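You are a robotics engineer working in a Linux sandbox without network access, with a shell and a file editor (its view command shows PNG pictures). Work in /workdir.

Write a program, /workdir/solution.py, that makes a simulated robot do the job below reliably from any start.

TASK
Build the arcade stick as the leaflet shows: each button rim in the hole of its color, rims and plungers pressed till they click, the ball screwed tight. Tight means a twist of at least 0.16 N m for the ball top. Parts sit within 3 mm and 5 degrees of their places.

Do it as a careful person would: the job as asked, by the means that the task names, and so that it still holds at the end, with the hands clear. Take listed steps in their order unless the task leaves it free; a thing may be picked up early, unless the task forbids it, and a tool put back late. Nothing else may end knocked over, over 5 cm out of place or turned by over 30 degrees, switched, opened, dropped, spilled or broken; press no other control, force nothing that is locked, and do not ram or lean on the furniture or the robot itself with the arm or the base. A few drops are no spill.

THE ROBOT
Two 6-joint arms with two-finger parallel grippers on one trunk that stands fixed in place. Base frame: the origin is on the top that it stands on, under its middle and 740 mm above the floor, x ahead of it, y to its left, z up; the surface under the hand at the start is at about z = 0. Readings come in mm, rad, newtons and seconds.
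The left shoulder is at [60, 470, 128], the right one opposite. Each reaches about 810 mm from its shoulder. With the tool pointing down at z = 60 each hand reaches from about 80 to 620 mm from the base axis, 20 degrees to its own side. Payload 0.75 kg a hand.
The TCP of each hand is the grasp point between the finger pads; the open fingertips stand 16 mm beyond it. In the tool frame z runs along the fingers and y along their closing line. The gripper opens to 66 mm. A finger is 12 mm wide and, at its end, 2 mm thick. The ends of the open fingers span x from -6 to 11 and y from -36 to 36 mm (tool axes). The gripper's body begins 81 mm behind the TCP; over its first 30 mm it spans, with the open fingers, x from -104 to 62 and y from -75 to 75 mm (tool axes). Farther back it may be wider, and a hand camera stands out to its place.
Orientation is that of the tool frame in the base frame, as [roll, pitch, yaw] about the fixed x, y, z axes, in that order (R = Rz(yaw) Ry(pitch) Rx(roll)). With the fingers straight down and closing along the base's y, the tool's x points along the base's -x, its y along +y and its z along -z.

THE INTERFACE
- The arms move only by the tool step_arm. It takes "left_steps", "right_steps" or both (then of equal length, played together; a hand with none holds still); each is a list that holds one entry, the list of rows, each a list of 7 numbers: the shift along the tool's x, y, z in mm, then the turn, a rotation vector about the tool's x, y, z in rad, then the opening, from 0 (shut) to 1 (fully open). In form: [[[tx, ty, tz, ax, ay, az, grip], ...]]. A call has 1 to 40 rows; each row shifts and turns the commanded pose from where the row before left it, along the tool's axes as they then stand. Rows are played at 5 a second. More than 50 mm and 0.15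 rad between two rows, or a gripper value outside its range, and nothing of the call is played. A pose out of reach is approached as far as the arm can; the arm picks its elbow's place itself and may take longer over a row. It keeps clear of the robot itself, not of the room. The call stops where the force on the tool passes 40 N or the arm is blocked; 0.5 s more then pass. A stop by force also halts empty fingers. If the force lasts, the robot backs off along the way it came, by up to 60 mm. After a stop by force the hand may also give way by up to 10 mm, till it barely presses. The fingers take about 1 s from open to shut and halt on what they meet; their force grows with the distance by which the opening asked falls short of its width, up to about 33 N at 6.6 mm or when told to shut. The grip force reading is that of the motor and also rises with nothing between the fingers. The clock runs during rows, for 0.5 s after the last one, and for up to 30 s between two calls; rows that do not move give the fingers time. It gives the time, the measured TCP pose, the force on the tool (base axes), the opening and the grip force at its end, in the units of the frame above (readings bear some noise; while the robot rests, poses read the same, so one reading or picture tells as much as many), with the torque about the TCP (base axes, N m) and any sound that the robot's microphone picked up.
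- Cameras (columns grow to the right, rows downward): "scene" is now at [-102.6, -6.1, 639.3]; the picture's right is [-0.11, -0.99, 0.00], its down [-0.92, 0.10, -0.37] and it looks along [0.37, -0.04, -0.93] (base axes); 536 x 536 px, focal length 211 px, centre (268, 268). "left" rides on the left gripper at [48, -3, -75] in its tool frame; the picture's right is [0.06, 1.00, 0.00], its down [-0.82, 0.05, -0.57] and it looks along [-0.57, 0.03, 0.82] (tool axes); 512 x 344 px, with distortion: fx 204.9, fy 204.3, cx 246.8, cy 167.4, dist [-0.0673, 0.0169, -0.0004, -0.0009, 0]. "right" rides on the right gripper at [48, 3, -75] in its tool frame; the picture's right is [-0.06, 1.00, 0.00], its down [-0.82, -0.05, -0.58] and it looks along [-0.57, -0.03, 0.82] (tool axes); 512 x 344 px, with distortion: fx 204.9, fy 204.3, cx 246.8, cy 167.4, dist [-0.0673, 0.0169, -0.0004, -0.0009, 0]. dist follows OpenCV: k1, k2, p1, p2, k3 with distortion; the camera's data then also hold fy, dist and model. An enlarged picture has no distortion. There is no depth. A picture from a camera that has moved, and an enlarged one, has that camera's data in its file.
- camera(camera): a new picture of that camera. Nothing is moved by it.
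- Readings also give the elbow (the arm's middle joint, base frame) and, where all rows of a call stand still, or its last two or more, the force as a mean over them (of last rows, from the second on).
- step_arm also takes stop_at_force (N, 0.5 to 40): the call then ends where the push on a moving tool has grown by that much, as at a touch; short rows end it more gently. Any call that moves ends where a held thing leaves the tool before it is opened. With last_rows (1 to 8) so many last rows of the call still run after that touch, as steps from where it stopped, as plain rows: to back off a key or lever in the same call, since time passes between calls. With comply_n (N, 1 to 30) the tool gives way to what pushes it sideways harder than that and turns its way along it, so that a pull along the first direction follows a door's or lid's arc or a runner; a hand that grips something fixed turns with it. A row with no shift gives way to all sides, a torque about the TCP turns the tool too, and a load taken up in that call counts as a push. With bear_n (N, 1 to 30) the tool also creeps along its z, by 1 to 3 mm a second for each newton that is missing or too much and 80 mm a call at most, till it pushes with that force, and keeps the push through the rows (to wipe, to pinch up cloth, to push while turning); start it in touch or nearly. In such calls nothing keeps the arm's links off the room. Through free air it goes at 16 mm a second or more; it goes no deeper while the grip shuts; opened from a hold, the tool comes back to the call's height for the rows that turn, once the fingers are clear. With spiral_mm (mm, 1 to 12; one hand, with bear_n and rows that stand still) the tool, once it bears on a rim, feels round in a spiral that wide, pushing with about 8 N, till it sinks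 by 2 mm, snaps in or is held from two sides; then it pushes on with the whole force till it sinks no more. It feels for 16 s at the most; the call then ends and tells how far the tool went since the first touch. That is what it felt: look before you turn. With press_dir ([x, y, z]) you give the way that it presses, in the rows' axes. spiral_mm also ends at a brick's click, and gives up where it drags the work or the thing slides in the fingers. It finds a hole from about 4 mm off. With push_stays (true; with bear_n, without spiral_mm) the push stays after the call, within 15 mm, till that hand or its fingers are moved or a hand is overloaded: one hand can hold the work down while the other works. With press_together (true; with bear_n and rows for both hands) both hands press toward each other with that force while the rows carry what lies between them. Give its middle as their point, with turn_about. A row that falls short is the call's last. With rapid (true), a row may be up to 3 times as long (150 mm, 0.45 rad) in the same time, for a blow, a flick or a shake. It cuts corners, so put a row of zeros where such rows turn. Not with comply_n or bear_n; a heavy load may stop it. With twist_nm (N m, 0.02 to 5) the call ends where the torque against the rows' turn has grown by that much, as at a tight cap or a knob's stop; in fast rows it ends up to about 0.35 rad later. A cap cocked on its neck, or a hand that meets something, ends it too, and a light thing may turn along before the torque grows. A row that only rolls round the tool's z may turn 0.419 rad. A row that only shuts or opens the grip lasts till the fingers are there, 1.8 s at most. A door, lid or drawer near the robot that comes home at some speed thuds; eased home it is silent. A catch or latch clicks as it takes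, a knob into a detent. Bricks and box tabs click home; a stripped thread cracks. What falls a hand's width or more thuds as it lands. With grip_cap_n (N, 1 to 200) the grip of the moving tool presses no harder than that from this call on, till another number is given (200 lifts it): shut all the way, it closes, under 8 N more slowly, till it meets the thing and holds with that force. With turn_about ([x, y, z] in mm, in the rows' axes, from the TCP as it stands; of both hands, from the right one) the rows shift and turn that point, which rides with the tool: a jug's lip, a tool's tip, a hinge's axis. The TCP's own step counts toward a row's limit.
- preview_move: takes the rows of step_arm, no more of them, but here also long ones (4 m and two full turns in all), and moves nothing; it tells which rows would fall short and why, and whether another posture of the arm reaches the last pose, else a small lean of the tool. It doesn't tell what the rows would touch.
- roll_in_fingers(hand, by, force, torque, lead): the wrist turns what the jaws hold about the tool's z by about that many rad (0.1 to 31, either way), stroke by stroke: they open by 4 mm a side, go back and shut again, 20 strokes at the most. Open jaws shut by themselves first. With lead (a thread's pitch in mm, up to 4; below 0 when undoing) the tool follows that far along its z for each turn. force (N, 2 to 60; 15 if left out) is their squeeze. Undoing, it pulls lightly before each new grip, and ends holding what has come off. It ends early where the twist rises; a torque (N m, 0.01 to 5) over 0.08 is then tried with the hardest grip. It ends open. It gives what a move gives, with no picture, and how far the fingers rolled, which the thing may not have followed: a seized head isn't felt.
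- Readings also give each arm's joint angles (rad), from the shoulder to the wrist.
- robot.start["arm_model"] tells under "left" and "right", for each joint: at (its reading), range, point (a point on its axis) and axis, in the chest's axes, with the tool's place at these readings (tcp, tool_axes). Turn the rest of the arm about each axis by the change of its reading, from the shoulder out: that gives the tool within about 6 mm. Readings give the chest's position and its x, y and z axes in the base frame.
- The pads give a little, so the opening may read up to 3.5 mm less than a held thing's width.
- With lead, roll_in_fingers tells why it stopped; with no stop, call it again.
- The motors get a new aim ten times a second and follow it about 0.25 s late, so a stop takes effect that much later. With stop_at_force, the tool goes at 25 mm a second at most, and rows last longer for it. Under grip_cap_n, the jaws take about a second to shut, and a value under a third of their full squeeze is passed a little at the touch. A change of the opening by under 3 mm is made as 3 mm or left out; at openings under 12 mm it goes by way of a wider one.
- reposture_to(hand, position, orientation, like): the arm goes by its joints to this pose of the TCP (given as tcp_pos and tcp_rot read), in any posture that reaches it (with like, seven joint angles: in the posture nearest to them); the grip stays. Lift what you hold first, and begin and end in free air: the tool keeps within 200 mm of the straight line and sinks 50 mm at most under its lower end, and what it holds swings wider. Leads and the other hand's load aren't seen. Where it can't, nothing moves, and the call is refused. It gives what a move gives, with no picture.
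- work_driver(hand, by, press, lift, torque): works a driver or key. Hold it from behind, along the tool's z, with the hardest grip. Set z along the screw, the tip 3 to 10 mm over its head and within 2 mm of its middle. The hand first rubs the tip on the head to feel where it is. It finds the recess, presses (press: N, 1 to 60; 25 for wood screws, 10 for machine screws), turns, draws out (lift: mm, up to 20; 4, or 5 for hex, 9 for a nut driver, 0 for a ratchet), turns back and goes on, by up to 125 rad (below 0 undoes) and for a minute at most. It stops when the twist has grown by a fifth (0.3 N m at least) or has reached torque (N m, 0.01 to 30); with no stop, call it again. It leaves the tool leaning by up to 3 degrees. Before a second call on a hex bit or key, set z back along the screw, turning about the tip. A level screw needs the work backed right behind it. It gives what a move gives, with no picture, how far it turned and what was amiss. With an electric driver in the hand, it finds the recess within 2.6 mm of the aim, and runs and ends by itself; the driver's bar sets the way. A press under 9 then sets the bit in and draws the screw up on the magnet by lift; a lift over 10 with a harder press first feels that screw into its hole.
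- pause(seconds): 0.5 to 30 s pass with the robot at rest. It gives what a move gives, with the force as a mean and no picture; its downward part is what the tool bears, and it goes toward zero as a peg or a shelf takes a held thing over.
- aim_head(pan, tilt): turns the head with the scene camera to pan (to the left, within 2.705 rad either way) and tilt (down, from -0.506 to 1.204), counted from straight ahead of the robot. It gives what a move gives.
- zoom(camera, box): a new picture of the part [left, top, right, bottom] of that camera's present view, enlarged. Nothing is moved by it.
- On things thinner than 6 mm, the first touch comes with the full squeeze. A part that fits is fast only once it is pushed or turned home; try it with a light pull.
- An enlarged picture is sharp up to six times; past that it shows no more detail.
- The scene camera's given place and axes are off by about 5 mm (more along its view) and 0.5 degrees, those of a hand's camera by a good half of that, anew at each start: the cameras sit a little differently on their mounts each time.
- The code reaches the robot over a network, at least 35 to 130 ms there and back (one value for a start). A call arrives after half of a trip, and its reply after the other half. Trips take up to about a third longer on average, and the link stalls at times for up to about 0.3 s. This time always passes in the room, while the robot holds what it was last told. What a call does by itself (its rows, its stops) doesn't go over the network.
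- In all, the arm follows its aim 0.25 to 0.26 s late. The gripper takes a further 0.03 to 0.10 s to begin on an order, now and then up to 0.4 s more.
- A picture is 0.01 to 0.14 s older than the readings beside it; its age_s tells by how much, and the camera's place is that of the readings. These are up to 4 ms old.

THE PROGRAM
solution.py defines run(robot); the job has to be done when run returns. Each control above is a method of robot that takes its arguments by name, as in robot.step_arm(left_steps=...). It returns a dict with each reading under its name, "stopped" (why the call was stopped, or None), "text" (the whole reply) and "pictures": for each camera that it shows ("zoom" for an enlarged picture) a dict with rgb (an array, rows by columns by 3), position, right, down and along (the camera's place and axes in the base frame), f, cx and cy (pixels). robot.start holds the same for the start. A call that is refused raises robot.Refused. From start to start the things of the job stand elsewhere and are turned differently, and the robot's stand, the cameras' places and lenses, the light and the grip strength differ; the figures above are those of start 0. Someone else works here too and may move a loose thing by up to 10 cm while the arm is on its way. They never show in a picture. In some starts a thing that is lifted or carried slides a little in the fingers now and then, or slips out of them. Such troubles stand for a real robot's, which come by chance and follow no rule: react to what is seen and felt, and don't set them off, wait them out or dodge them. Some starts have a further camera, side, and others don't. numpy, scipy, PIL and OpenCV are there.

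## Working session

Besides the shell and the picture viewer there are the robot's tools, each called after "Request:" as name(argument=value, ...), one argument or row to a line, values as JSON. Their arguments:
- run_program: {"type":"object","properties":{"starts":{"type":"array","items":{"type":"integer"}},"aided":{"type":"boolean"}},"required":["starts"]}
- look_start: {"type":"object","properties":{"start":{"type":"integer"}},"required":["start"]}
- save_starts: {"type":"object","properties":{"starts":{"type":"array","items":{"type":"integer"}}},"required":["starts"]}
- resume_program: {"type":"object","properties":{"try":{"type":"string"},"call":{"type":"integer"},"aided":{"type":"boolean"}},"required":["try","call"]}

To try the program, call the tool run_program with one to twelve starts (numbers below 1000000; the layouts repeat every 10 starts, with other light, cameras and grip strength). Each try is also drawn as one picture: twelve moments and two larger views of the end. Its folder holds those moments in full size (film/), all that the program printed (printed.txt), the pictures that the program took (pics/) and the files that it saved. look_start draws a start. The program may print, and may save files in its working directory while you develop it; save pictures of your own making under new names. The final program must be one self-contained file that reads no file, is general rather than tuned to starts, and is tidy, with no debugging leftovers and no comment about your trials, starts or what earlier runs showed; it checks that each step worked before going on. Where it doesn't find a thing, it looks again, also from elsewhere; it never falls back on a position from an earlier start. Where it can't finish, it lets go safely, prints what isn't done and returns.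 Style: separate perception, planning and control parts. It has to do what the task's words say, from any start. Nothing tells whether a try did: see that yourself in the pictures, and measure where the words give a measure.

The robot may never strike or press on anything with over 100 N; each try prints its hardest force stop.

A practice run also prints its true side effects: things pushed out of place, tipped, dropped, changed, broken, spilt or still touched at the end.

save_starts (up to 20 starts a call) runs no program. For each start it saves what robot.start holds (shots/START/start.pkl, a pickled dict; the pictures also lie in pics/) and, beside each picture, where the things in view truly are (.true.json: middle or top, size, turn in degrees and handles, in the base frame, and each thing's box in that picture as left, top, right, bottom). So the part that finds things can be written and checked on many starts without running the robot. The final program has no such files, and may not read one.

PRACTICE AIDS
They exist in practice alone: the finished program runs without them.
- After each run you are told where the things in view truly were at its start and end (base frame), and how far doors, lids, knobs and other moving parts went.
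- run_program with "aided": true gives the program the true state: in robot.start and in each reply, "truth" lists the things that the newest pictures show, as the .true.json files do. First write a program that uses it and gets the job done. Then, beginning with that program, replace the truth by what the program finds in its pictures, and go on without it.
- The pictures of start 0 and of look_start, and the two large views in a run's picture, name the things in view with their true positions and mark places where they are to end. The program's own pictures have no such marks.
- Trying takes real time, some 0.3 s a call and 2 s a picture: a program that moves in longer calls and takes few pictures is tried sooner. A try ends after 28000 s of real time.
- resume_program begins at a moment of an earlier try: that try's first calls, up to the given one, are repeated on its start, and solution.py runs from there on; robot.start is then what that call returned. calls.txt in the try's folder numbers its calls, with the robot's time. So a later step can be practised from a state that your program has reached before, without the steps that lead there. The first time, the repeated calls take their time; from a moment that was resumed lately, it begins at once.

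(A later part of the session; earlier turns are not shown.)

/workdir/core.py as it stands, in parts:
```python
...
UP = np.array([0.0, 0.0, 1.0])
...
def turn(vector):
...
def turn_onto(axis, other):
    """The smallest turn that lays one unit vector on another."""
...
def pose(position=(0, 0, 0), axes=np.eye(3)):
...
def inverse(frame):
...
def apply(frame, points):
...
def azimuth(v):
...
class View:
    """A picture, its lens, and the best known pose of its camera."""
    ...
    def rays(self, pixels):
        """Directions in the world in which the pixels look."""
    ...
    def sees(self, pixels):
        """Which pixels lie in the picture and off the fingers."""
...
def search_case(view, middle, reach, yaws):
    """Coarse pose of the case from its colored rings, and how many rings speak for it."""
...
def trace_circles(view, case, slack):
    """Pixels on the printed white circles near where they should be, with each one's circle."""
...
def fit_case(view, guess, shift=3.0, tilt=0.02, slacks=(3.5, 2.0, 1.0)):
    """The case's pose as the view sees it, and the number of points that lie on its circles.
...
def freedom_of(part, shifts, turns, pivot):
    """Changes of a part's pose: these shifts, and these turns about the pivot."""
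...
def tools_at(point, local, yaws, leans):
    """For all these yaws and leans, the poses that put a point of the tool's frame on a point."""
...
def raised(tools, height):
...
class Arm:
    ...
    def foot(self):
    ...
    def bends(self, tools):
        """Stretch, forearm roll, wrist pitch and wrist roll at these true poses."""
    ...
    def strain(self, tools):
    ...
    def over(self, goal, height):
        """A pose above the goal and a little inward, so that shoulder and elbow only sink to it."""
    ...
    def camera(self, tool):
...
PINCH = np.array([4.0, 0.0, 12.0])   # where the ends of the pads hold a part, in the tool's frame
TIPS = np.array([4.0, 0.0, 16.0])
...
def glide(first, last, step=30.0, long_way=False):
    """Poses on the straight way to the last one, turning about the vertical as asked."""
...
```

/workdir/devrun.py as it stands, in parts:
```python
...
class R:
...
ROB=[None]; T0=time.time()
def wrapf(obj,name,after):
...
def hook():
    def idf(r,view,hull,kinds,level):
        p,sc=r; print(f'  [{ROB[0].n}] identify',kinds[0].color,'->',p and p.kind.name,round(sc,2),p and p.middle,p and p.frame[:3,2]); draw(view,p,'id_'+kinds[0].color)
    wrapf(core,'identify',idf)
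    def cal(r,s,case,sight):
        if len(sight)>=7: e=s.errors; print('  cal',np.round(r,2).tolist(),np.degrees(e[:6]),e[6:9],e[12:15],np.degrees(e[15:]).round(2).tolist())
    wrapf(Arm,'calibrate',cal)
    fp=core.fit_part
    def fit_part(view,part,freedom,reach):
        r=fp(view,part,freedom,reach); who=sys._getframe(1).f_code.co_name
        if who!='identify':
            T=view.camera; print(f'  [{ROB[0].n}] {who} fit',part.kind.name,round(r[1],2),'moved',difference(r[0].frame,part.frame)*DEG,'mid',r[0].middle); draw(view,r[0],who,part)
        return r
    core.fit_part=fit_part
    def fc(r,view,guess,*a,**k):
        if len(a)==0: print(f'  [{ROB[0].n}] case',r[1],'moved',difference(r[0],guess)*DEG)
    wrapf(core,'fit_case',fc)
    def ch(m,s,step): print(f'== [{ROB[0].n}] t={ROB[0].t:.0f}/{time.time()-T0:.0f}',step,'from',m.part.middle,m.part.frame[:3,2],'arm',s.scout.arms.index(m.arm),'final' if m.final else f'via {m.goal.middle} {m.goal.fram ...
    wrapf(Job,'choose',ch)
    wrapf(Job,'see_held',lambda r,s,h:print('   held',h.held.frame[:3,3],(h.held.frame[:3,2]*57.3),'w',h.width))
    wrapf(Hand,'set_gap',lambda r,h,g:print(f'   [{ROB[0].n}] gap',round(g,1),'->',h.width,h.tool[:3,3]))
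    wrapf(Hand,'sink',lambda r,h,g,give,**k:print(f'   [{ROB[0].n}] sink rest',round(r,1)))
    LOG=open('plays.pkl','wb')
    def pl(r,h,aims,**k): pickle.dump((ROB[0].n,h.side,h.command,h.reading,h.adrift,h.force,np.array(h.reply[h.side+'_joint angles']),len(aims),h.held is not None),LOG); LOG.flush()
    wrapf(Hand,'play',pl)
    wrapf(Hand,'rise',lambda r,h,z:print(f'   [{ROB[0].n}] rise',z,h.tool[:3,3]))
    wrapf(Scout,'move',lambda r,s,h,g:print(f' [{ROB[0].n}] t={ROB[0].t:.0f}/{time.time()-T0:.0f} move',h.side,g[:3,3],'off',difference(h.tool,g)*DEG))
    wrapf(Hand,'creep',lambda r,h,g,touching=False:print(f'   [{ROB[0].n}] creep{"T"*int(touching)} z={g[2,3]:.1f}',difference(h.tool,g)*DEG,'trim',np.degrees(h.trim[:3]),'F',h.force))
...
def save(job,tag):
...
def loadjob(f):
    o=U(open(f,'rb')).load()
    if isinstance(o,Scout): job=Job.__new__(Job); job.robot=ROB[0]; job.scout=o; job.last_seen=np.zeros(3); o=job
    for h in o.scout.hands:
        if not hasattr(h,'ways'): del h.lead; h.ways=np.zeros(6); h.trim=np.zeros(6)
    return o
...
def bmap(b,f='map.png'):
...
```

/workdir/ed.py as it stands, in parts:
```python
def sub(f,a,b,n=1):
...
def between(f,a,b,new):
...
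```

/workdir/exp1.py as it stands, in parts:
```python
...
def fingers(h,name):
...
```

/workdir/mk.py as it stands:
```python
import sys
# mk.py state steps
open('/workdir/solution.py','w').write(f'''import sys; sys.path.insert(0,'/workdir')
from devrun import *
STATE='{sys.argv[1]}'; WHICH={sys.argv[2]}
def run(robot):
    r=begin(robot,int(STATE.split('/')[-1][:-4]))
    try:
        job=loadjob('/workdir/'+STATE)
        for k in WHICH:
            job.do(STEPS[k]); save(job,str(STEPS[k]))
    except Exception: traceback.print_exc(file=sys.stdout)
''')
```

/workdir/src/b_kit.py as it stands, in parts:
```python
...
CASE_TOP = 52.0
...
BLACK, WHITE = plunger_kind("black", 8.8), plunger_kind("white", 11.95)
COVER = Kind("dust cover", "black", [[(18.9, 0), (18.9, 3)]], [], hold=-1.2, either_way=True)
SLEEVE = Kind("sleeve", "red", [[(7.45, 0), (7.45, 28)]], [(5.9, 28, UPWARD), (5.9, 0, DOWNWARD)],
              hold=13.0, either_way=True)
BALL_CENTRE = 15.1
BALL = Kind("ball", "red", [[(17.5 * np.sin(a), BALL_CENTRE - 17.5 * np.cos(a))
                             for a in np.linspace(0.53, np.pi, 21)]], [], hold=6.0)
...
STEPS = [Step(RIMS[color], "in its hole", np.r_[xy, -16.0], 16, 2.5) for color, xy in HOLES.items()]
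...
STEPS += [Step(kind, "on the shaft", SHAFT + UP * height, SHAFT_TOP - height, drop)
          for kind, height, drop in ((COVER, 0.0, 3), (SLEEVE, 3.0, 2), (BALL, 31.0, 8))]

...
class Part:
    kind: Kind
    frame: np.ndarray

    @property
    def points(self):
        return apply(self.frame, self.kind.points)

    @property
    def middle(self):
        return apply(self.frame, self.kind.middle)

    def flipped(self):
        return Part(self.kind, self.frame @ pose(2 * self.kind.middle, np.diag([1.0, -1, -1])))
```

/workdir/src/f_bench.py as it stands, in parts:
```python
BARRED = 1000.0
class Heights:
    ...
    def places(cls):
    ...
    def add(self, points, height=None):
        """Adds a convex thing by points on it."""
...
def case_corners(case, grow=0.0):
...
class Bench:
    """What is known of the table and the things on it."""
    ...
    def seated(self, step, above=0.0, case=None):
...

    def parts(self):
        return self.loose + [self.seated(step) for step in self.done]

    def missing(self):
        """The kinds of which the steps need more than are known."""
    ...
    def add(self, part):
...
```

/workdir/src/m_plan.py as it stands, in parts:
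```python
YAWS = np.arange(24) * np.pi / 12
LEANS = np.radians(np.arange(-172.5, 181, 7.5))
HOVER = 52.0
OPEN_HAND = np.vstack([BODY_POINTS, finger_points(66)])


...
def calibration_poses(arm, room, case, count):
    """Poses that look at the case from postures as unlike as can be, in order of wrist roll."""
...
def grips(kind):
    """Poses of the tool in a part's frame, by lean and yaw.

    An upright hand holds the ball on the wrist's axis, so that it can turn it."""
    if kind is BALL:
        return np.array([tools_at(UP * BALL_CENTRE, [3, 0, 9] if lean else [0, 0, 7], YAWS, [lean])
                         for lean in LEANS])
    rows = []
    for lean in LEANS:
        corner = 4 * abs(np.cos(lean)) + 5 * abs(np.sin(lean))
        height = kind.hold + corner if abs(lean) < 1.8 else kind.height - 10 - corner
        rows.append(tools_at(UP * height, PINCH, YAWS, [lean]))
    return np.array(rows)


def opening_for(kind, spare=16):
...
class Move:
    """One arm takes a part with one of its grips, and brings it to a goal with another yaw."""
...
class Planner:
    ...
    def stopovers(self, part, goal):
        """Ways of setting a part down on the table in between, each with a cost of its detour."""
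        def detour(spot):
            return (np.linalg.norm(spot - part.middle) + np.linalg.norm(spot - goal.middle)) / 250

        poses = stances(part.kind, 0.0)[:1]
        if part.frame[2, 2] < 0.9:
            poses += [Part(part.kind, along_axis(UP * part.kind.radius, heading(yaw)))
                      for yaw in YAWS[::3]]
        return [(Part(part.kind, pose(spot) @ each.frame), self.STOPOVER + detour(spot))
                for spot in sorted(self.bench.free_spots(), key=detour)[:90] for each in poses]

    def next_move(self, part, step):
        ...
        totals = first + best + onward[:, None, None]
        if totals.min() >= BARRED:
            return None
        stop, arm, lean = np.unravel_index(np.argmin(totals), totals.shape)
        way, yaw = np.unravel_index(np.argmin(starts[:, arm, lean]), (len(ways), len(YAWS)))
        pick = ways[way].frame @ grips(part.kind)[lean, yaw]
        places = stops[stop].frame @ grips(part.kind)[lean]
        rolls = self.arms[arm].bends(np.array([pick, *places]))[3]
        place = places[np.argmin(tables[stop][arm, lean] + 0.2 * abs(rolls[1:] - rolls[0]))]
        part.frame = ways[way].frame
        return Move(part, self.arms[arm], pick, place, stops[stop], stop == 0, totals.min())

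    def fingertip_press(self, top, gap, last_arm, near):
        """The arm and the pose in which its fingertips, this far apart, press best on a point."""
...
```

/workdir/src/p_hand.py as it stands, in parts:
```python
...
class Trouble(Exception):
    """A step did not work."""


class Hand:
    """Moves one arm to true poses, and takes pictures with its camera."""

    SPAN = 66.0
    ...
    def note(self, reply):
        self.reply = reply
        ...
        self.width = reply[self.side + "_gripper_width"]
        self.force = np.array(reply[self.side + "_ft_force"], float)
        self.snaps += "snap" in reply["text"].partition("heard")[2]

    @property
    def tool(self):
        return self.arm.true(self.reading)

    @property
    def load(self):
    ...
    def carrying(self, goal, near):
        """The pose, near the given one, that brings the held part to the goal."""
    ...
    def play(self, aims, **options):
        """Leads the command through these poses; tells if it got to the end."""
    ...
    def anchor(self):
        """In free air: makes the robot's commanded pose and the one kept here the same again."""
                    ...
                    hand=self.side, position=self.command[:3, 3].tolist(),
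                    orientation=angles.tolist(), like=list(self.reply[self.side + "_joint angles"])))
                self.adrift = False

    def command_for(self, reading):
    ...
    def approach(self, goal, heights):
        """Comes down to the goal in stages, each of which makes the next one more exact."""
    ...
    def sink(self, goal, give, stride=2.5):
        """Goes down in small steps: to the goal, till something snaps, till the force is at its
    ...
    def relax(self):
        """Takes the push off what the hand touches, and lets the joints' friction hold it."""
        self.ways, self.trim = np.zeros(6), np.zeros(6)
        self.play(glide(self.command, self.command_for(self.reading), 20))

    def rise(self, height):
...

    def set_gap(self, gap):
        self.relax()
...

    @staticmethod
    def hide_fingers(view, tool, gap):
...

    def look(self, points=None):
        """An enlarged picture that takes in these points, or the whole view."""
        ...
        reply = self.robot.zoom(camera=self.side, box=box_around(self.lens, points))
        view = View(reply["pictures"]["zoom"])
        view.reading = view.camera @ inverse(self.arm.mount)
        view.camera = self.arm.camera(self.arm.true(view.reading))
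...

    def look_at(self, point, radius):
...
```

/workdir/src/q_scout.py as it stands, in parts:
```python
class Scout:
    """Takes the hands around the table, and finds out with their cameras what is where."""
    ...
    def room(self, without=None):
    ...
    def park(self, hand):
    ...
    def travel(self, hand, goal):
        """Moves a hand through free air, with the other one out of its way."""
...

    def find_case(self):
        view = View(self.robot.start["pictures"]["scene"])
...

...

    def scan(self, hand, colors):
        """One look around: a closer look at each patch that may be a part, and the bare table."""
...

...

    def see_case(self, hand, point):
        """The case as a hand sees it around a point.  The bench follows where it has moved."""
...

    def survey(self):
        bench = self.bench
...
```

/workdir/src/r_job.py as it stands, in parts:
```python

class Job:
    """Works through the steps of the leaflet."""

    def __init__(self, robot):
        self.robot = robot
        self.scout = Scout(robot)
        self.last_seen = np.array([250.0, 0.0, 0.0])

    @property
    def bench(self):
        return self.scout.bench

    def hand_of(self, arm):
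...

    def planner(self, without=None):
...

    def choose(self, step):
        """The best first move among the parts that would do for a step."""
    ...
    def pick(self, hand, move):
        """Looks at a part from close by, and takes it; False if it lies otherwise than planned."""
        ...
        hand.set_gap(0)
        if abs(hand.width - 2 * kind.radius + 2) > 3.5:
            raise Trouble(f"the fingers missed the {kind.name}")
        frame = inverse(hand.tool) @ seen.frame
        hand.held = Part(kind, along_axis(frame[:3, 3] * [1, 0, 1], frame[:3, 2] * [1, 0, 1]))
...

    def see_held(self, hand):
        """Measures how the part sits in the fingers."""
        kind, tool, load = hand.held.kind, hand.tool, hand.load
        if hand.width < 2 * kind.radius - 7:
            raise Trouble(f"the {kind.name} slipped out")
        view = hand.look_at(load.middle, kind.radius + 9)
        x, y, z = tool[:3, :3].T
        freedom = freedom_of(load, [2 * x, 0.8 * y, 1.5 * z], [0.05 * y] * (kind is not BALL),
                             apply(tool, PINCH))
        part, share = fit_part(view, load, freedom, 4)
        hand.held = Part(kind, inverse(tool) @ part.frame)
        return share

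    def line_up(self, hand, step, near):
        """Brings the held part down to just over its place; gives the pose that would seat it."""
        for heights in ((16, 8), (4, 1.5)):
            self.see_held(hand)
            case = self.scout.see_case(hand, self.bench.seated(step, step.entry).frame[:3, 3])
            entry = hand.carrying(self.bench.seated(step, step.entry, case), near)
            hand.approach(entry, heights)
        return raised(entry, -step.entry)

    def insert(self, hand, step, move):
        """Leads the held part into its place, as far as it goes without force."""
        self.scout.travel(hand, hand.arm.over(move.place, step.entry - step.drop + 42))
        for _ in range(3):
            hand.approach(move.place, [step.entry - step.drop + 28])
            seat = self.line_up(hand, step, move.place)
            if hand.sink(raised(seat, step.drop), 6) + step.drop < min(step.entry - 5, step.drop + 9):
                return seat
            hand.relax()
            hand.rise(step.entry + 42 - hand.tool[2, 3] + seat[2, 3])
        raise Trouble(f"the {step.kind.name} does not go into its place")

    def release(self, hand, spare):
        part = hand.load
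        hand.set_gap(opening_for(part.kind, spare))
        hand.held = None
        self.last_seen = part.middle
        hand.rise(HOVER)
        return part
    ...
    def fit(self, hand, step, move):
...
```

```bash
cd /workdir && cat runs/026_start6/out.txt | cut -c1-150
```

```text
   [335] gap 50 -> 50.2 [247.6 -20.9 119.8]
   [337] rise 15 [248.4 -20.  148.3]
  [339] case 119 moved [-1.   1.  -0.3  0.4  0.3  0.4]
  [340] case 118 moved [ 0.  -0.  -0.3  0.4  0.3 -0. ]
ball foot [-96.2 -17.6  32.7] 0.9722222222222222
   [342] creep z=120.1 [ 1.3  0.8 -0.1 -1.6  0.5 -0.2] trim [-0.  -0.1  0.2] F [0.6 2.2 5.5]
   [343] creep z=112.1 [ 0.8  0.4 -1.  -1.3  0.5 -0.3] trim [ 0.  -0.2  0.4] F [0.  1.5 5.6]
   [344] creep z=107.1 [ 0.1  0.  -0.7 -1.   0.6  0. ] trim [ 0.  -0.2  0.3] F [1.4 1.6 5.3]
   [345] creep z=104.1 [-0.4  0.3 -0.7 -0.6  0.7 -0. ] trim [ 0.  -0.2  0.2] F [0.6 2.6 4.4]
   [347] gap 0 -> 32.3 [245.2 -21.4 104.1]
grip [245.2 -21.4 104.1] w 32.3 33.4 tq [0.47, -0.37, 0.03] roll -1.096 lag 0.0
   TRUE  {'centre': [337.0, 1.0, 47.0], 'yaw': 2.0, 'tilt': 0, 'foot_top_z': [0.0, 94.0]}
   TRUE  {'centre': [246.0, -23.0, 100.0], 'yaw': 25.0, 'tilt': 0, 'foot_top_z': [83.0, 116.0]}
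step [245.2 -21.4 104. ] w 32.3 32.8 tq [0.34, -0.1, 0.23] roll -1.093 lag 0.015
step [245.2 -21.4 104.1] w 32.3 32.6 tq [0.2, -0.08, 0.28] roll -1.075 lag 0.017
step [245.2 -21.4 104. ] w 32.3 32.7 tq [0.24, -0.23, 0.26] roll -1.056 lag 0.018
step [245.2 -21.4 104. ] w 32.3 33.4 tq [-0.21, -0.35, 0.32] roll -1.044 lag 0.027
step [245.2 -21.4 104.1] w 32.3 32.6 tq [0.26, -0.15, 0.33] roll -1.019 lag 0.022
   TRUE  {'centre': [337.0, 1.0, 47.0], 'yaw': 2.0, 'tilt': 0, 'foot_top_z': [0.0, 94.0]}
   TRUE  {'centre': [246.0, -23.0, 100.0], 'yaw': 20.0, 'tilt': 0, 'foot_top_z': [83.0, 116.0]}
step [245.2 -21.4 104. ] w 32.3 32.7 tq [-0.19, -0.43, 0.37] roll -1.002 lag 0.024
step [245.2 -21.4 104.1] w 32.3 32.8 tq [0.35, -0.16, 0.32] roll -0.979 lag 0.023
step [245.2 -21.4 104.1] w 32.3 32.9 tq [-0.14, -0.29, 0.43] roll -0.962 lag 0.025
step [245.2 -21.4 104. ] w 32.3 32.6 tq [-0.11, -0.34, 0.45] roll -0.946 lag 0.031
step [245.2 -21.4 104.1] w 32.3 33.0 tq [0.32, -0.1, 0.45] roll -0.922 lag 0.025
   TRUE  {'centre': [337.0, 1.0, 47.0], 'yaw': 2.0, 'tilt': 0, 'foot_top_z': [0.0, 94.0]}
   TRUE  {'centre': [246.0, -23.0, 100.0], 'yaw': 15.0, 'tilt': 0, 'foot_top_z': [83.0, 116.0]}
step [245.2 -21.4 104.1] w 32.3 32.9 tq [-0.26, -0.37, 0.46] roll -0.908 lag 0.033
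step [245.2 -21.4 104. ] w 32.3 32.9 tq [0.3, -0.18, 0.45] roll -0.885 lag 0.027
step [245.2 -21.4 104.1] w 32.3 33.1 tq [-0.11, -0.3, 0.5] roll -0.873 lag 0.036
step [245.2 -21.4 104.1] w 32.3 33.5 tq [0.24, -0.14, 0.52] roll -0.85 lag 0.033
step [245.2 -21.4 104.1] w 32.3 33.5 tq [-0.3, -0.37, 0.52] roll -0.834 lag 0.039
   TRUE  {'centre': [337.0, 1.0, 47.0], 'yaw': 2.0, 'tilt': 0, 'foot_top_z': [0.0, 94.0]}
   TRUE  {'centre': [246.0, -23.0, 100.0], 'yaw': 10.0, 'tilt': 0, 'foot_top_z': [83.0, 116.0]}
step [245.2 -21.4 104.1] w 32.3 32.9 tq [0.27, -0.16, 0.51] roll -0.808 lag 0.031
step [245.2 -21.4 104.1] w 32.3 32.9 tq [-0.33, -0.24, 0.63] roll -0.796 lag 0.039
step [245.3 -21.4 104. ] w 32.3 33.5 tq [0.29, -0.14, 0.55] roll -0.771 lag 0.035
step [245.2 -21.4 104.1] w 32.3 33.4 tq [-0.31, -0.35, 0.6] roll -0.763 lag 0.045
step [245.3 -21.4 104.1] w 32.3 32.4 tq [0.32, -0.07, 0.62] roll -0.735 lag 0.038
   TRUE  {'centre': [337.0, 1.0, 47.0], 'yaw': 2.0, 'tilt': 0, 'foot_top_z': [0.0, 94.0]}
   TRUE  {'centre': [246.0, -23.0, 100.0], 'yaw': 4.0, 'tilt': 0, 'foot_top_z': [83.0, 116.0]}
step [245.1 -21.4 104. ] w 32.3 32.5 tq [-0.29, -0.31, 0.66] roll -0.719 lag 0.042
step [245.3 -21.4 104. ] w 32.3 33.1 tq [0.27, -0.04, 0.65] roll -0.698 lag 0.041
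step [245.2 -21.4 104. ] w 32.3 33.1 tq [-0.29, -0.23, 0.71] roll -0.684 lag 0.047
step [245.3 -21.4 104.1] w 32.3 33.3 tq [0.4, -0.13, 0.69] roll -0.658 lag 0.041
step [245.2 -21.5 104. ] w 32.3 32.6 tq [-0.33, -0.22, 0.74] roll -0.646 lag 0.05
   TRUE  {'centre': [337.0, 1.0, 47.0], 'yaw': 2.0, 'tilt': 0, 'foot_top_z': [0.0, 94.0]}
   TRUE  {'centre': [246.0, -23.0, 100.0], 'yaw': -1.0, 'tilt': 0, 'foot_top_z': [83.0, 116.0]}
step [245.3 -21.5 104.1] w 32.3 33.3 tq [0.35, -0.02, 0.69] roll -0.621 lag 0.045
step [245.3 -21.5 104. ] w 32.3 33.3 tq [-0.17, -0.22, 0.78] roll -0.611 lag 0.054
step [245.2 -21.7 104. ] w 32.3 33.3 tq [0.37, -0.09, 0.72] roll -0.586 lag 0.049
step [245.2 -21.9 103.9] w 32.3 32.8 tq [0.17, -0.34, 0.77] roll -0.567 lag 0.051
step [245.4 -22.1 104. ] w 32.5 33.1 tq [0.36, -0.13, 0.65] roll -0.541 lag 0.045
   TRUE  {'centre': [337.0, 1.0, 47.0], 'yaw': 2.0, 'tilt': 0, 'foot_top_z': [0.0, 94.0]}
   TRUE  {'centre': [246.0, -23.0, 100.0], 'yaw': -4.0, 'tilt': 0, 'foot_top_z': [83.0, 116.0]}
step [245.4 -22.3 103.9] w 32.5 32.3 tq [-0.36, 0.04, 0.75] roll -0.527 lag 0.05
step [245.4 -22.6 104. ] w 32.5 33.0 tq [0.3, -0.13, 0.63] roll -0.497 lag 0.041
step [245.3 -22.6 104. ] w 32.5 33.9 tq [0.22, -0.36, 0.7] roll -0.483 lag 0.046
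step [245.3 -23.  104. ] w 32.5 33.1 tq [0.18, -0.38, 0.7] roll -0.464 lag 0.049
step [245.3 -23.2 103.9] w 32.8 33.6 tq [0.24, -0.09, 0.8] roll -0.445 lag 0.05
   TRUE  {'centre': [337.0, 1.0, 47.0], 'yaw': 2.0, 'tilt': 0, 'foot_top_z': [0.0, 94.0]}
   TRUE  {'centre': [246.0, -23.0, 100.0], 'yaw': -7.0, 'tilt': 0, 'foot_top_z': [83.0, 116.0]}
step [245.2 -23.3 104. ] w 32.8 33.0 tq [0.2, -0.09, 0.79] roll -0.429 lag 0.052
step [245.1 -23.2 104. ] w 32.8 33.1 tq [0.22, -0.15, 0.77] roll -0.405 lag 0.049
step [245.  -23.3 104. ] w 32.8 32.7 tq [0.17, -0.15, 0.73] roll -0.387 lag 0.05
step [244.9 -23.6 104. ] w 32.8 32.8 tq [0.25, -0.21, 0.62] roll -0.356 lag 0.04
step [244.6 -24.2 103.9] w 32.5 32.6 tq [0.15, -0.27, 0.46] roll -0.326 lag 0.029
   TRUE  {'centre': [337.0, 1.0, 47.0], 'yaw': 2.0, 'tilt': 0, 'foot_top_z': [0.0, 94.0]}
   TRUE  {'centre': [246.0, -23.0, 100.0], 'yaw': -9.0, 'tilt': 0, 'foot_top_z': [83.0, 116.0]}
step [244.5 -24.3 103.9] w 32.5 32.8 tq [0.23, -0.14, 0.64] roll -0.314 lag 0.037
step [244.5 -24.3 103.9] w 32.5 33.3 tq [0.04, -0.19, 0.7] roll -0.305 lag 0.048
step [244.4 -24.4 103.9] w 32.5 32.9 tq [0.14, -0.2, 0.83] roll -0.286 lag 0.05
step [244.2 -24.3 103.9] w 32.3 33.1 tq [0.1, -0.26, 0.84] roll -0.271 lag 0.053
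step [244.1 -24.3 103.9] w 32.3 32.6 tq [0.17, -0.18, 0.88] roll -0.255 lag 0.058
   TRUE  {'centre': [337.0, 1.0, 47.0], 'yaw': 2.0, 'tilt': 0, 'foot_top_z': [0.0, 94.0]}
   TRUE  {'centre': [246.0, -22.0, 100.0], 'yaw': -11.0, 'tilt': 0, 'foot_top_z': [83.0, 116.0]}
```

```bash
cd /workdir && python3 - <<'E'
from ed import *
# kit
sub('b_kit.py','[[(18.9, 0), (18.9, 3)]]','[[(18.9, 0), (18.9, 3.5)]]')
sub('b_kit.py','((COVER, 0.0, 3), (SLEEVE, 3.0, 2), (BALL, 31.0, 8))]','((COVER, 0.0, 3), (SLEEVE, 3.5, 2), (BALL, 32.5, 6.8))]\nTWIST = 0.38   # N m at the wrist: well over the 0.16 that the ball needs, with the joint\'s friction')
# hand
sub('p_hand.py','''        self.force = np.array(reply[self.side + "_ft_force"], float)
        self.snaps += "snap" in reply["text"].partition("heard")[2]
''','''        self.force = np.array(reply[self.side + "_ft_force"], float)
        self.angles = list(reply[self.side + "_joint angles"])
        self.twist = -self.reading[:3, 2] @ reply[self.side + "_ft_torque"]
        self.listen(reply)

    def listen(self, reply):
        self.snaps += "snap" in reply["text"].partition("heard")[2]
''')
sub('p_hand.py','like=list(self.reply[self.side + "_joint angles"])))','like=self.angles))')
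sub('p_hand.py','''        self.play(glide(self.command, self.command_for(self.reading), 20))
''','''        if not self.adrift:
            self.play(glide(self.command, self.command_for(self.reading), 20))
''')
between('p_hand.py','    def set_gap','    @staticmethod','''    def set_gap(self, gap, relax=True):
        if relax:
            self.relax()
        self.gap = float(np.clip(gap, 0, self.SPAN))
        self.play([self.command])

    def holds(self, kind):
        return abs(self.width - 2 * kind.radius + 2) < 3.5

    def roll(self, by, pace=0.4, **options):
        """Turns the wrist alone; tells if it got to the end."""
        angles = np.linspace(0, by, int(abs(by) / pace) + 2)[1:]
        return self.play([self.command @ pose(axes=turn(UP * a)) for a in angles], **options)

    def tighten(self):
        """Turns on in small steps; tells if the twist is reached and stays."""
        for _ in range(30):
            before = self.twist
            self.roll(0.04 if before < TWIST else 0.01)
            if min(before, self.twist) > TWIST:
                return True
        return False

''')
sub('p_hand.py','''        view = View(reply["pictures"]["zoom"])
''','''        self.listen(reply)
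        view = View(reply["pictures"]["zoom"])
''')
# planner
between('m_plan.py','    def fingertip_press',None,'''    def putting_down(self, arm, held, tool):
        """A move that sets a held part on the table nearby, upright if the grip allows it."""
        part, options = Part(held.kind, tool @ held.frame), []
        for stop, toll in self.stopovers(part, part):
            tools = np.array([stop.frame @ pose(axes=turn(UP * yaw)) for yaw in YAWS])
            tools = tools @ inverse(held.frame)
            costs = self.costs(arm, tools, opening_for(held.kind)) + toll - 5 * stop.frame[2, 2]
            options.append(Move(part, arm, tool, tools[np.argmin(costs)], stop, False, costs.min()))
        return min((move for move in options if move.cost < BARRED), key=lambda move: move.cost,
                   default=None)

    def roll_range(self, arm, tool, gap):
        """The least and the greatest angle to which the wrist can roll from this pose."""
        now = arm.bends(tool)[3]
        ends = []
        for end in (-2.5, 2.5):
            angles = np.linspace(now, end, 30)
            tools = np.array([tool @ pose(axes=turn(UP * (angle - now))) for angle in angles])
            free = np.cumprod(self.costs(arm, tools, gap, 20) < BARRED).sum()
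            ends.append(angles[max(free - 1, 0)])
        return ends

    def fingertip_press(self, top, gap, last_arm, near):
        """The arm and the pose in which its fingertips, this far apart, press best on a point."""
        tools = np.concatenate([tools_at(top, TIPS + [4 * np.clip(lean / 0.15, -1, 1), 0, 0], YAWS,
                                         [lean]) for lean in LEANS[abs(LEANS) < 0.7]])
        costs = [self.costs(arm, tools, gap, 30) + 2 * arm.strain(tools)
                 + (0.5 * abs(arm.bends(tools)[3] - arm.bends(near)[3]) if arm is last_arm else 4)
                 for arm in self.arms]
        arm, k = np.unravel_index(np.argmin(costs), np.shape(costs))
        return (self.arms[arm], tools[k]) if np.min(costs) < BARRED else (None, None)
''')
sub('m_plan.py','''        place = places[np.argmin(tables[stop][arm, lean] + 0.2 * abs(rolls[1:] - rolls[0]))]
''','''        handy = -1.5 if part.kind is BALL and stop == 0 else rolls[0]
        place = places[np.argmin(tables[stop][arm, lean] + 0.2 * abs(rolls[1:] - handy))]
''')
sub('m_plan.py','        if part.frame[2, 2] < 0.9:\n','        if part.frame[2, 2] < 0.9 and part.kind is not BALL:\n')
# scout
between('q_scout.py','    def find_case','    def scan','''    def spot_case(self):
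        """Roughly where the case stands, as the head sees it with both hands out of the way."""
        view = View(self.robot.camera(camera="scene")["pictures"]["scene"])
        return search_case(view, (270, 0), 260, np.radians(np.arange(0, 360, 2)))[0]

    def sight_case(self, hand, tool, case, margin):
        """A view of the whole case, its pose in that view, and whether the two fit well."""
        self.travel(hand, tool)
        hand.play([hand.command] * 2)
        view = hand.look(case_corners(case, margin))
        yaws = azimuth(case[:3, 0]) + np.radians(np.arange(-10, 11, 2))
        seen, _ = search_case(view, case[:2, 3], 60, yaws)
        seen, count = fit_case(view, seen, 15, 0.08, slacks=(6, 5, 4, 3, 2, 1.5, 1, 1))
        return view, seen, count > 120

    def calibrate(self, hand):
        """Looks at the case from several postures, and fits the arm's errors to what it sees."""
        case, sightings, misses = self.bench.case, [], []
        hand.arm.errors = 0 * hand.arm.errors
        for tool in calibration_poses(hand.arm, self.room(), case, 8):
            view, seen, good = self.sight_case(hand, tool, case, 10 if len(sightings) < 2 else -10)
            if good:
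                pixels, owners = trace_circles(view, seen, 1.0)
                sightings.append((view.reading, view.rays(pixels) @ view.camera[:3, :3], owners))
                misses = hand.arm.calibrate(case, sightings)
        if len(misses) < 4 or max(misses) > 0.6:
            raise Trouble(f"the {hand.side} hand's views of the case do not agree")

    def get_bearings(self):
        """Finds the case, and calibrates both arms on it."""
        if self.bench:
            self.clear_view()
        self.bench = Bench(self.spot_case())
        for hand in self.hands:
            self.calibrate(hand)
        if self.case_has_moved():
            raise Trouble("the case was moved")

    def clear_view(self):
        for hand in self.hands:
            self.park(hand)

    def case_has_moved(self):
        """Whether the head sees the case elsewhere than it is thought to be; then notes where."""
        self.clear_view()
        case = self.spot_case()
        moved = np.abs(case_corners(case) - case_corners(self.bench.case)).max() > 12
        if moved:
            self.bench.case = case
        return moved

    def refind_case(self):
        """Looks for the case anew: with the head, then with a hand."""
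        self.case_has_moved()
        case = self.bench.case
        for hand in sorted(self.hands, key=lambda hand: abs(hand.arm.foot[1] - case[1, 3])):
            for tool in calibration_poses(hand.arm, self.room(), case, 3):
                _, seen, good = self.sight_case(hand, tool, case, 10)
                if good:
                    return self.bench.move_case(seen)
        raise Trouble("the case was not found")

''')
between('q_scout.py','    def see_case','    def survey','''    def see_case(self, view):
        """The case as a close view shows it.  The bench follows where it has moved."""
        case, count = fit_case(view, self.bench.case, slacks=(4.5, 3, 2, 1))
        if count < 40:
            raise CaseLost("the case is not where it was")
        self.bench.move_case(case)
        return case

''')
sub('f_bench.py','    def parts(self):','''    def move_case(self, case):
        self.case = pose([*case[:2, 3], CASE_TOP], turn(UP * azimuth(case[:3, 0])))

    def parts(self):''')
sub('p_hand.py','''    """A step did not work."""
''','''    """A step did not work."""


class CaseLost(Trouble):
    """The case is not where it was."""
''')
between('r_job.py','class Job','    @property','''class Job:
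    """Works through the steps of the leaflet."""

    def __init__(self, robot):
        self.robot = robot
        self.scout = Scout(robot)
        self.last_seen = np.array([250.0, 0.0, 0.0])
        self.placed_by = None   # the hand that has put the present part in its place, still loose

''')
between('r_job.py','        if abs(hand.width - 2','        frame = inverse','''        if not hand.holds(kind):
            raise Trouble(f"the fingers missed the {kind.name}")
''')
between('r_job.py','    def see_held',None,'''    def see_held(self, hand):
        """Measures how the part sits in the fingers."""
        kind, tool, load = hand.held.kind, hand.tool, hand.load
        if hand.width < 2 * kind.radius - 7:
            raise Trouble(f"the {kind.name} slipped out")
        view = hand.look_at(load.middle, kind.radius + 12)
        x, y, z = tool[:3, :3].T
        fits = []
        for slid in (1, 2.5, 5):
            freedom = freedom_of(load, [2 * slid * x, 0.8 * y, 1.5 * slid * z],
                                 [0.05 * slid * y] * (kind is not BALL), apply(tool, PINCH))
            fits.append(fit_part(view, load, freedom, 1 + 3 * slid))
            if fits[-1][1] > 0.8:
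                break
        part, share = max(fits, key=lambda fit: fit[1])
        if share > 0.55:
            hand.held = Part(kind, inverse(tool) @ part.frame)
        return share > 0.55

    def see_placed(self, hand, step):
        """The case, and how high above its seat the step's part sits in it."""
        view = hand.look_at(self.bench.seated(step, 10).middle, 50)
        case = self.scout.see_case(view)
        guess = self.bench.seated(step, step.drop / 2, case)
        part, share = fit_part(view, guess, freedom_of(guess, np.diag([0.4, 0.4, 4]), [], UP), 5)
        return case, apply(inverse(case), part.frame[:3, 3])[2] - step.seat[2], share

    def line_up(self, hand, step, near):
        """Brings the held part down to just over its place; gives the pose that would seat it."""
        for heights in ((16, 8), (4, 1.5)):
            if not self.see_held(hand):
                raise Trouble(f"the {step.kind.name} is not seen well in the fingers")
            mouth = self.bench.seated(step, step.entry).frame[:3, 3]
            case = self.scout.see_case(hand.look_at(mouth, 60))
            entry = hand.carrying(self.bench.seated(step, step.entry, case), near)
            if entry[:3, 2] @ near[:3, 2] < 0.96:
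                raise Trouble(f"the {step.kind.name} has tipped in the fingers")
            hand.approach(entry, heights)
        return raised(entry, -step.entry)

    def insert(self, hand, step, move):
        """Leads the held part into its place, as far as it goes without force."""
        hover = step.entry - step.drop + 42
        self.scout.travel(hand, hand.arm.over(move.place, hover))
        for _ in range(3):
            hand.approach(move.place, [hover - 14])
            seat = self.line_up(hand, step, move.place)
            if step.kind is BALL:
                if hand.sink(seat, 4) < step.drop + 1.3:
                    return
            elif hand.sink(raised(seat, step.entry - 7), 6) < 2:
                hand.sink(raised(seat, step.drop), 6, stride=max(3, (step.entry - 7) / 6))
                return
            hand.relax()
            hand.rise(move.place[2, 3] + hover - hand.tool[2, 3])
            hand.anchor()
        raise Trouble(f"the {step.kind.name} does not go into its place")

    def release(self, hand, spare):
        part = hand.load
        hand.set_gap(opening_for(part.kind, spare))
        hand.held = None
        self.last_seen = part.middle
        hand.rise(HOVER)
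        return part

    def set_down(self, hand, move):
        self.scout.travel(hand, hand.arm.over(move.place, HOVER))
        self.see_held(hand)
        tool = hand.carrying(move.goal, move.place)
        hand.approach(tool, (36, 20, 10, 4))
        hand.sink(raised(tool, -8), 3.5)
        self.bench.add(self.release(hand, 16))

    def press(self, hand, step):
        """Presses with the fingertips on a part that sits in its place, till it clicks."""
        gap = 0 if step.kind.band else 2 * step.kind.radius - 7.5
        top = self.bench.seated(step, step.kind.height).frame[:3, 3]
        arm, tool = self.planner().fingertip_press(top, gap, hand.arm, hand.tool)
        if arm is None:
            raise Trouble(f"the fingertips do not reach the {step.kind.name}")
        hand = self.hand_of(arm)
        hand.gap, snaps = gap, hand.snaps
        self.scout.travel(hand, hand.arm.over(tool, 38))
        hand.approach(tool, [26])
        case, height, share = self.see_placed(hand, step)
        tool = pose(self.bench.seated(step, step.kind.height, case).frame[:3, 3] - top) @ tool
        hand.approach(tool, (14, 8, 4))
        hand.sink(raised(tool, -8), 55, stride=4)
        hand.relax()
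        hand.rise(40)
        if hand.snaps == snaps:
            raise Trouble(f"the {step.kind.name} did not click")

    def grip_ball(self, hand, step):
        """From above, takes hold of the ball where it sits on the shaft."""
        hand.anchor()
        case, height, share = self.see_placed(hand, step)
        centre = apply(self.bench.seated(step, height, case).frame, UP * BALL_CENTRE)
        axes = turn_onto(hand.tool[:3, 2], -case[:3, 2]) @ hand.tool[:3, :3]
        hand.approach(pose(centre - axes @ BALL_GRIP, axes), (12, 5, 0))
        hand.set_gap(0)
        if not hand.holds(BALL):
            raise Trouble("the fingers missed the ball")

    def screw(self, hand, step):
        """Turns the held ball down its thread stroke by stroke, and then tight."""
        gap = opening_for(BALL, 12)
        low, high = self.planner().roll_range(hand.arm, hand.tool, gap)
        for _ in range(int(75 / max(high - low, 1))):
            stopped = not hand.roll(high - hand.angles[-1], 0.2, twist_nm=0.12)
            hand.set_gap(gap)
            hand.roll(low - hand.angles[-1])
            hand.rise(24)
            self.grip_ball(hand, step)
            if stopped and hand.tighten():
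                hand.set_gap(gap, relax=False)
                hand.rise(30)
                return
        raise Trouble("the ball does not get tight")

    def place(self, step):
        """Makes one move with a part for the step: into its place, or to a stop on the way."""
        move = self.choose(step)
        hand = self.hand_of(move.arm)
        if not self.pick(hand, move):
            return False
        if not move.final:
            self.set_down(hand, move)
            return False
        snaps = hand.snaps
        self.insert(hand, step, move)
        self.placed_by = hand
        if step.kind is BALL:
            hand.held = None
            self.screw(hand, step)
        else:
            self.release(hand, 8)
        if step.where == "on the shaft":
            self.see_placed(hand, step)
        elif hand.snaps == snaps:
            self.press(hand, step)
        return True

    def advance(self, step):
        """Does what the step needs next; tells if it is done."""
        if self.placed_by is None:
            return self.place(step)
        self.press(self.placed_by, step)
        return True

    def free_hands(self):
        """Takes the hands up from what they touch, and sets down what they hold."""
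        for hand in self.scout.hands:
            hand.play([hand.command] * 2)
            if hand.held and hand.width < 2 * hand.held.kind.radius - 7:
                self.last_seen, hand.held = hand.load.middle, None
            if not hand.held and hand.gap < hand.width + 4:
                hand.set_gap(hand.width + 12)
            hand.relax()
            hand.rise(np.clip(150 - hand.tool[2, 3], 0, HOVER))

    def put_down_all(self):
        for hand in self.scout.hands:
            move = hand.held and self.planner().putting_down(hand.arm, hand.held, hand.tool)
            if move:
                self.set_down(hand, move)

    def do(self, step):
        trouble = None
        for _ in range(12):
            try:
                if trouble:
                    self.free_hands()
                    if isinstance(trouble, CaseLost):
                        self.scout.refind_case()
                    self.put_down_all()
                    trouble = None
                if self.advance(step):
                    self.bench.done.append(step)
                    self.placed_by = None
                    return
            except (Trouble, self.robot.Refused) as error:
                trouble = error
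                print(f"{step}: {trouble}")
        raise Trouble("too many tries")

    def work(self):
        for tries_left in (2, 1, 0):
            try:
                self.scout.get_bearings()
                self.scout.survey()
                break
            except (Trouble, self.robot.Refused):
                if not tries_left:
                    raise
        for step in STEPS:
            self.do(step)
            print(f"{step}: done")

    def leave(self):
        with suppress(Trouble, self.robot.Refused):
            self.free_hands()
            self.put_down_all()
            self.scout.clear_view()
''')
sub('m_plan.py','[3, 0, 9] if lean else [0, 0, 7], YAWS','[3, 0, 9] if lean else BALL_GRIP, YAWS')
sub('m_plan.py','HOVER = 52.0\n','HOVER = 52.0\nBALL_GRIP = np.array([0.0, 0.0, 7.0])\n')
open('/workdir/src/z_run.py','w').write('''

def run(robot):
    job = Job(robot)
    try:
        job.work()
    except (Trouble, robot.Refused) as trouble:
        done = job.bench.done if job.bench else []
        print(f"Stopped: {trouble}.  Not done:")
        print("\\n".join(f"  {step}" for step in STEPS if step not in done))
    job.leave()
''')
sub('/workdir/devrun.py',"    wrapf(Job,'see_held'","    wrapf(Job,'see_placed',lambda r,s,h,st:print(f'  [{ROB[0].n}] PLACED',st,round(r[1],1),round(r[2],2)))\n    wrapf(Hand,'roll',lambda r,h,by,*a,**k:print(f'   [{ROB[0].n}] roll',round(by,2),r,h.angles[-1],'twist',round(h.twist,2),h.tool[:3,3]))\n    wrapf(Job,'do',lambda r,s,st:save(s,str(st)))\n    wrapf(Scout,'survey',lambda r,s:(save(s,'survey'),bmap(s.bench),print('MISSING',[k.name for k in s.bench.missing()])))\n    wrapf(Job,'see_held'")
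sub('/workdir/devrun.py',"    for h in o.scout.hands:\n","    o.__dict__.setdefault('placed_by',None)\n    for h in o.scout.hands:\n        h.note(h.reply)\n")
sub('/workdir/mk.py',"job.do(STEPS[k]); save(job,str(STEPS[k]))","job.do(STEPS[k])")
E
./build.sh; python3 mk.py runs/019_start0/st/430.pkl "[18]"
```

```text
(no output)
```

Request:
resume_program(
  try="019_start0",
  call=430,
)

```text
start 0: the program ran to its end; ended at 761 s after 153 calls; force stops 0; side effects: none; picture: runs/027_start0/film.png
truly, at the start (base frame, mm): arcade stick case middle [208.0, -60.0, 47.0], turned -89.0 degrees; dust cover middle [370.0, -267.0, 15.0], turned -86.0 degrees; shaft sleeve middle [303.0, -456.0, 14.0], turned -64.0 degrees; red button rim middle [253.0, 264.0, 12.0], turned -81.0 degrees; yellow button rim middle [11.0, 285.0, 12.0], turned 122.0 degrees; green button rim middle [316.0, 261.0, 12.0], turned -148.0 degrees; blue button rim middle [327.0, 137.0, 12.0], turned -165.0 degrees; orange button rim middle [491.0, 220.0, 12.0], turned 63.0 degrees; purple button rim middle [70.0, 165.0, 12.0], turned -130.0 degrees; pink button rim middle [414.0, -49.0, 12.0], turned 152.0 degrees; teal button rim middle [401.0, 266.0, 12.0], turned 40.0 degrees; white plunger middle [55.0, -240.0, 11.0], turned -169.0 degrees; white plunger middle [402.0, -175.0, 11.0], turned -86.0 degrees; white plunger middle [6.0, -124.0, 11.0], turned -115.0 degrees; white plunger middle [257.0, -325.0, 11.0], turned 109.0 degrees; white plunger middle [433.0, -456.0, 11.0], turned 101.0 degrees
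truly, at the end (base frame, mm): arcade stick case middle [208.0, -60.0, 47.0], turned -88.0 degrees; dust cover middle [185.0, 32.0, 54.0], turned 108.0 degrees; shaft sleeve middle [185.0, 32.0, 69.0], turned -140.0 degrees; red button rim middle [253.0, 264.0, 12.0], turned -81.0 degrees; yellow button rim middle [11.0, 285.0, 12.0], turned 122.0 degrees; green button rim middle [216.0, -144.0, 48.0], turned -58.0 degrees; blue button rim middle [327.0, 137.0, 12.0], turned -165.0 degrees; orange button rim middle [491.0, 220.0, 12.0], turned 63.0 degrees; purple button rim middle [70.0, 165.0, 12.0], turned -130.0 degrees; pink button rim middle [270.0, -130.0, 48.0], turned 155.0 degrees; teal button rim middle [271.0, -174.0, 48.0], turned 100.0 degrees; white plunger middle [55.0, -240.0, 11.0], turned -169.0 degrees; white plunger middle [6.0, -124.0, 11.0], turned -115.0 degrees; white plunger middle [216.0, -144.0, 56.0], turned 137.0 degrees; white plunger middle [92.0, -344.0, 11.0], turned 153.0 degrees; small black plunger middle [168.0, -342.0, 9.0], turned -140.0 degrees
```

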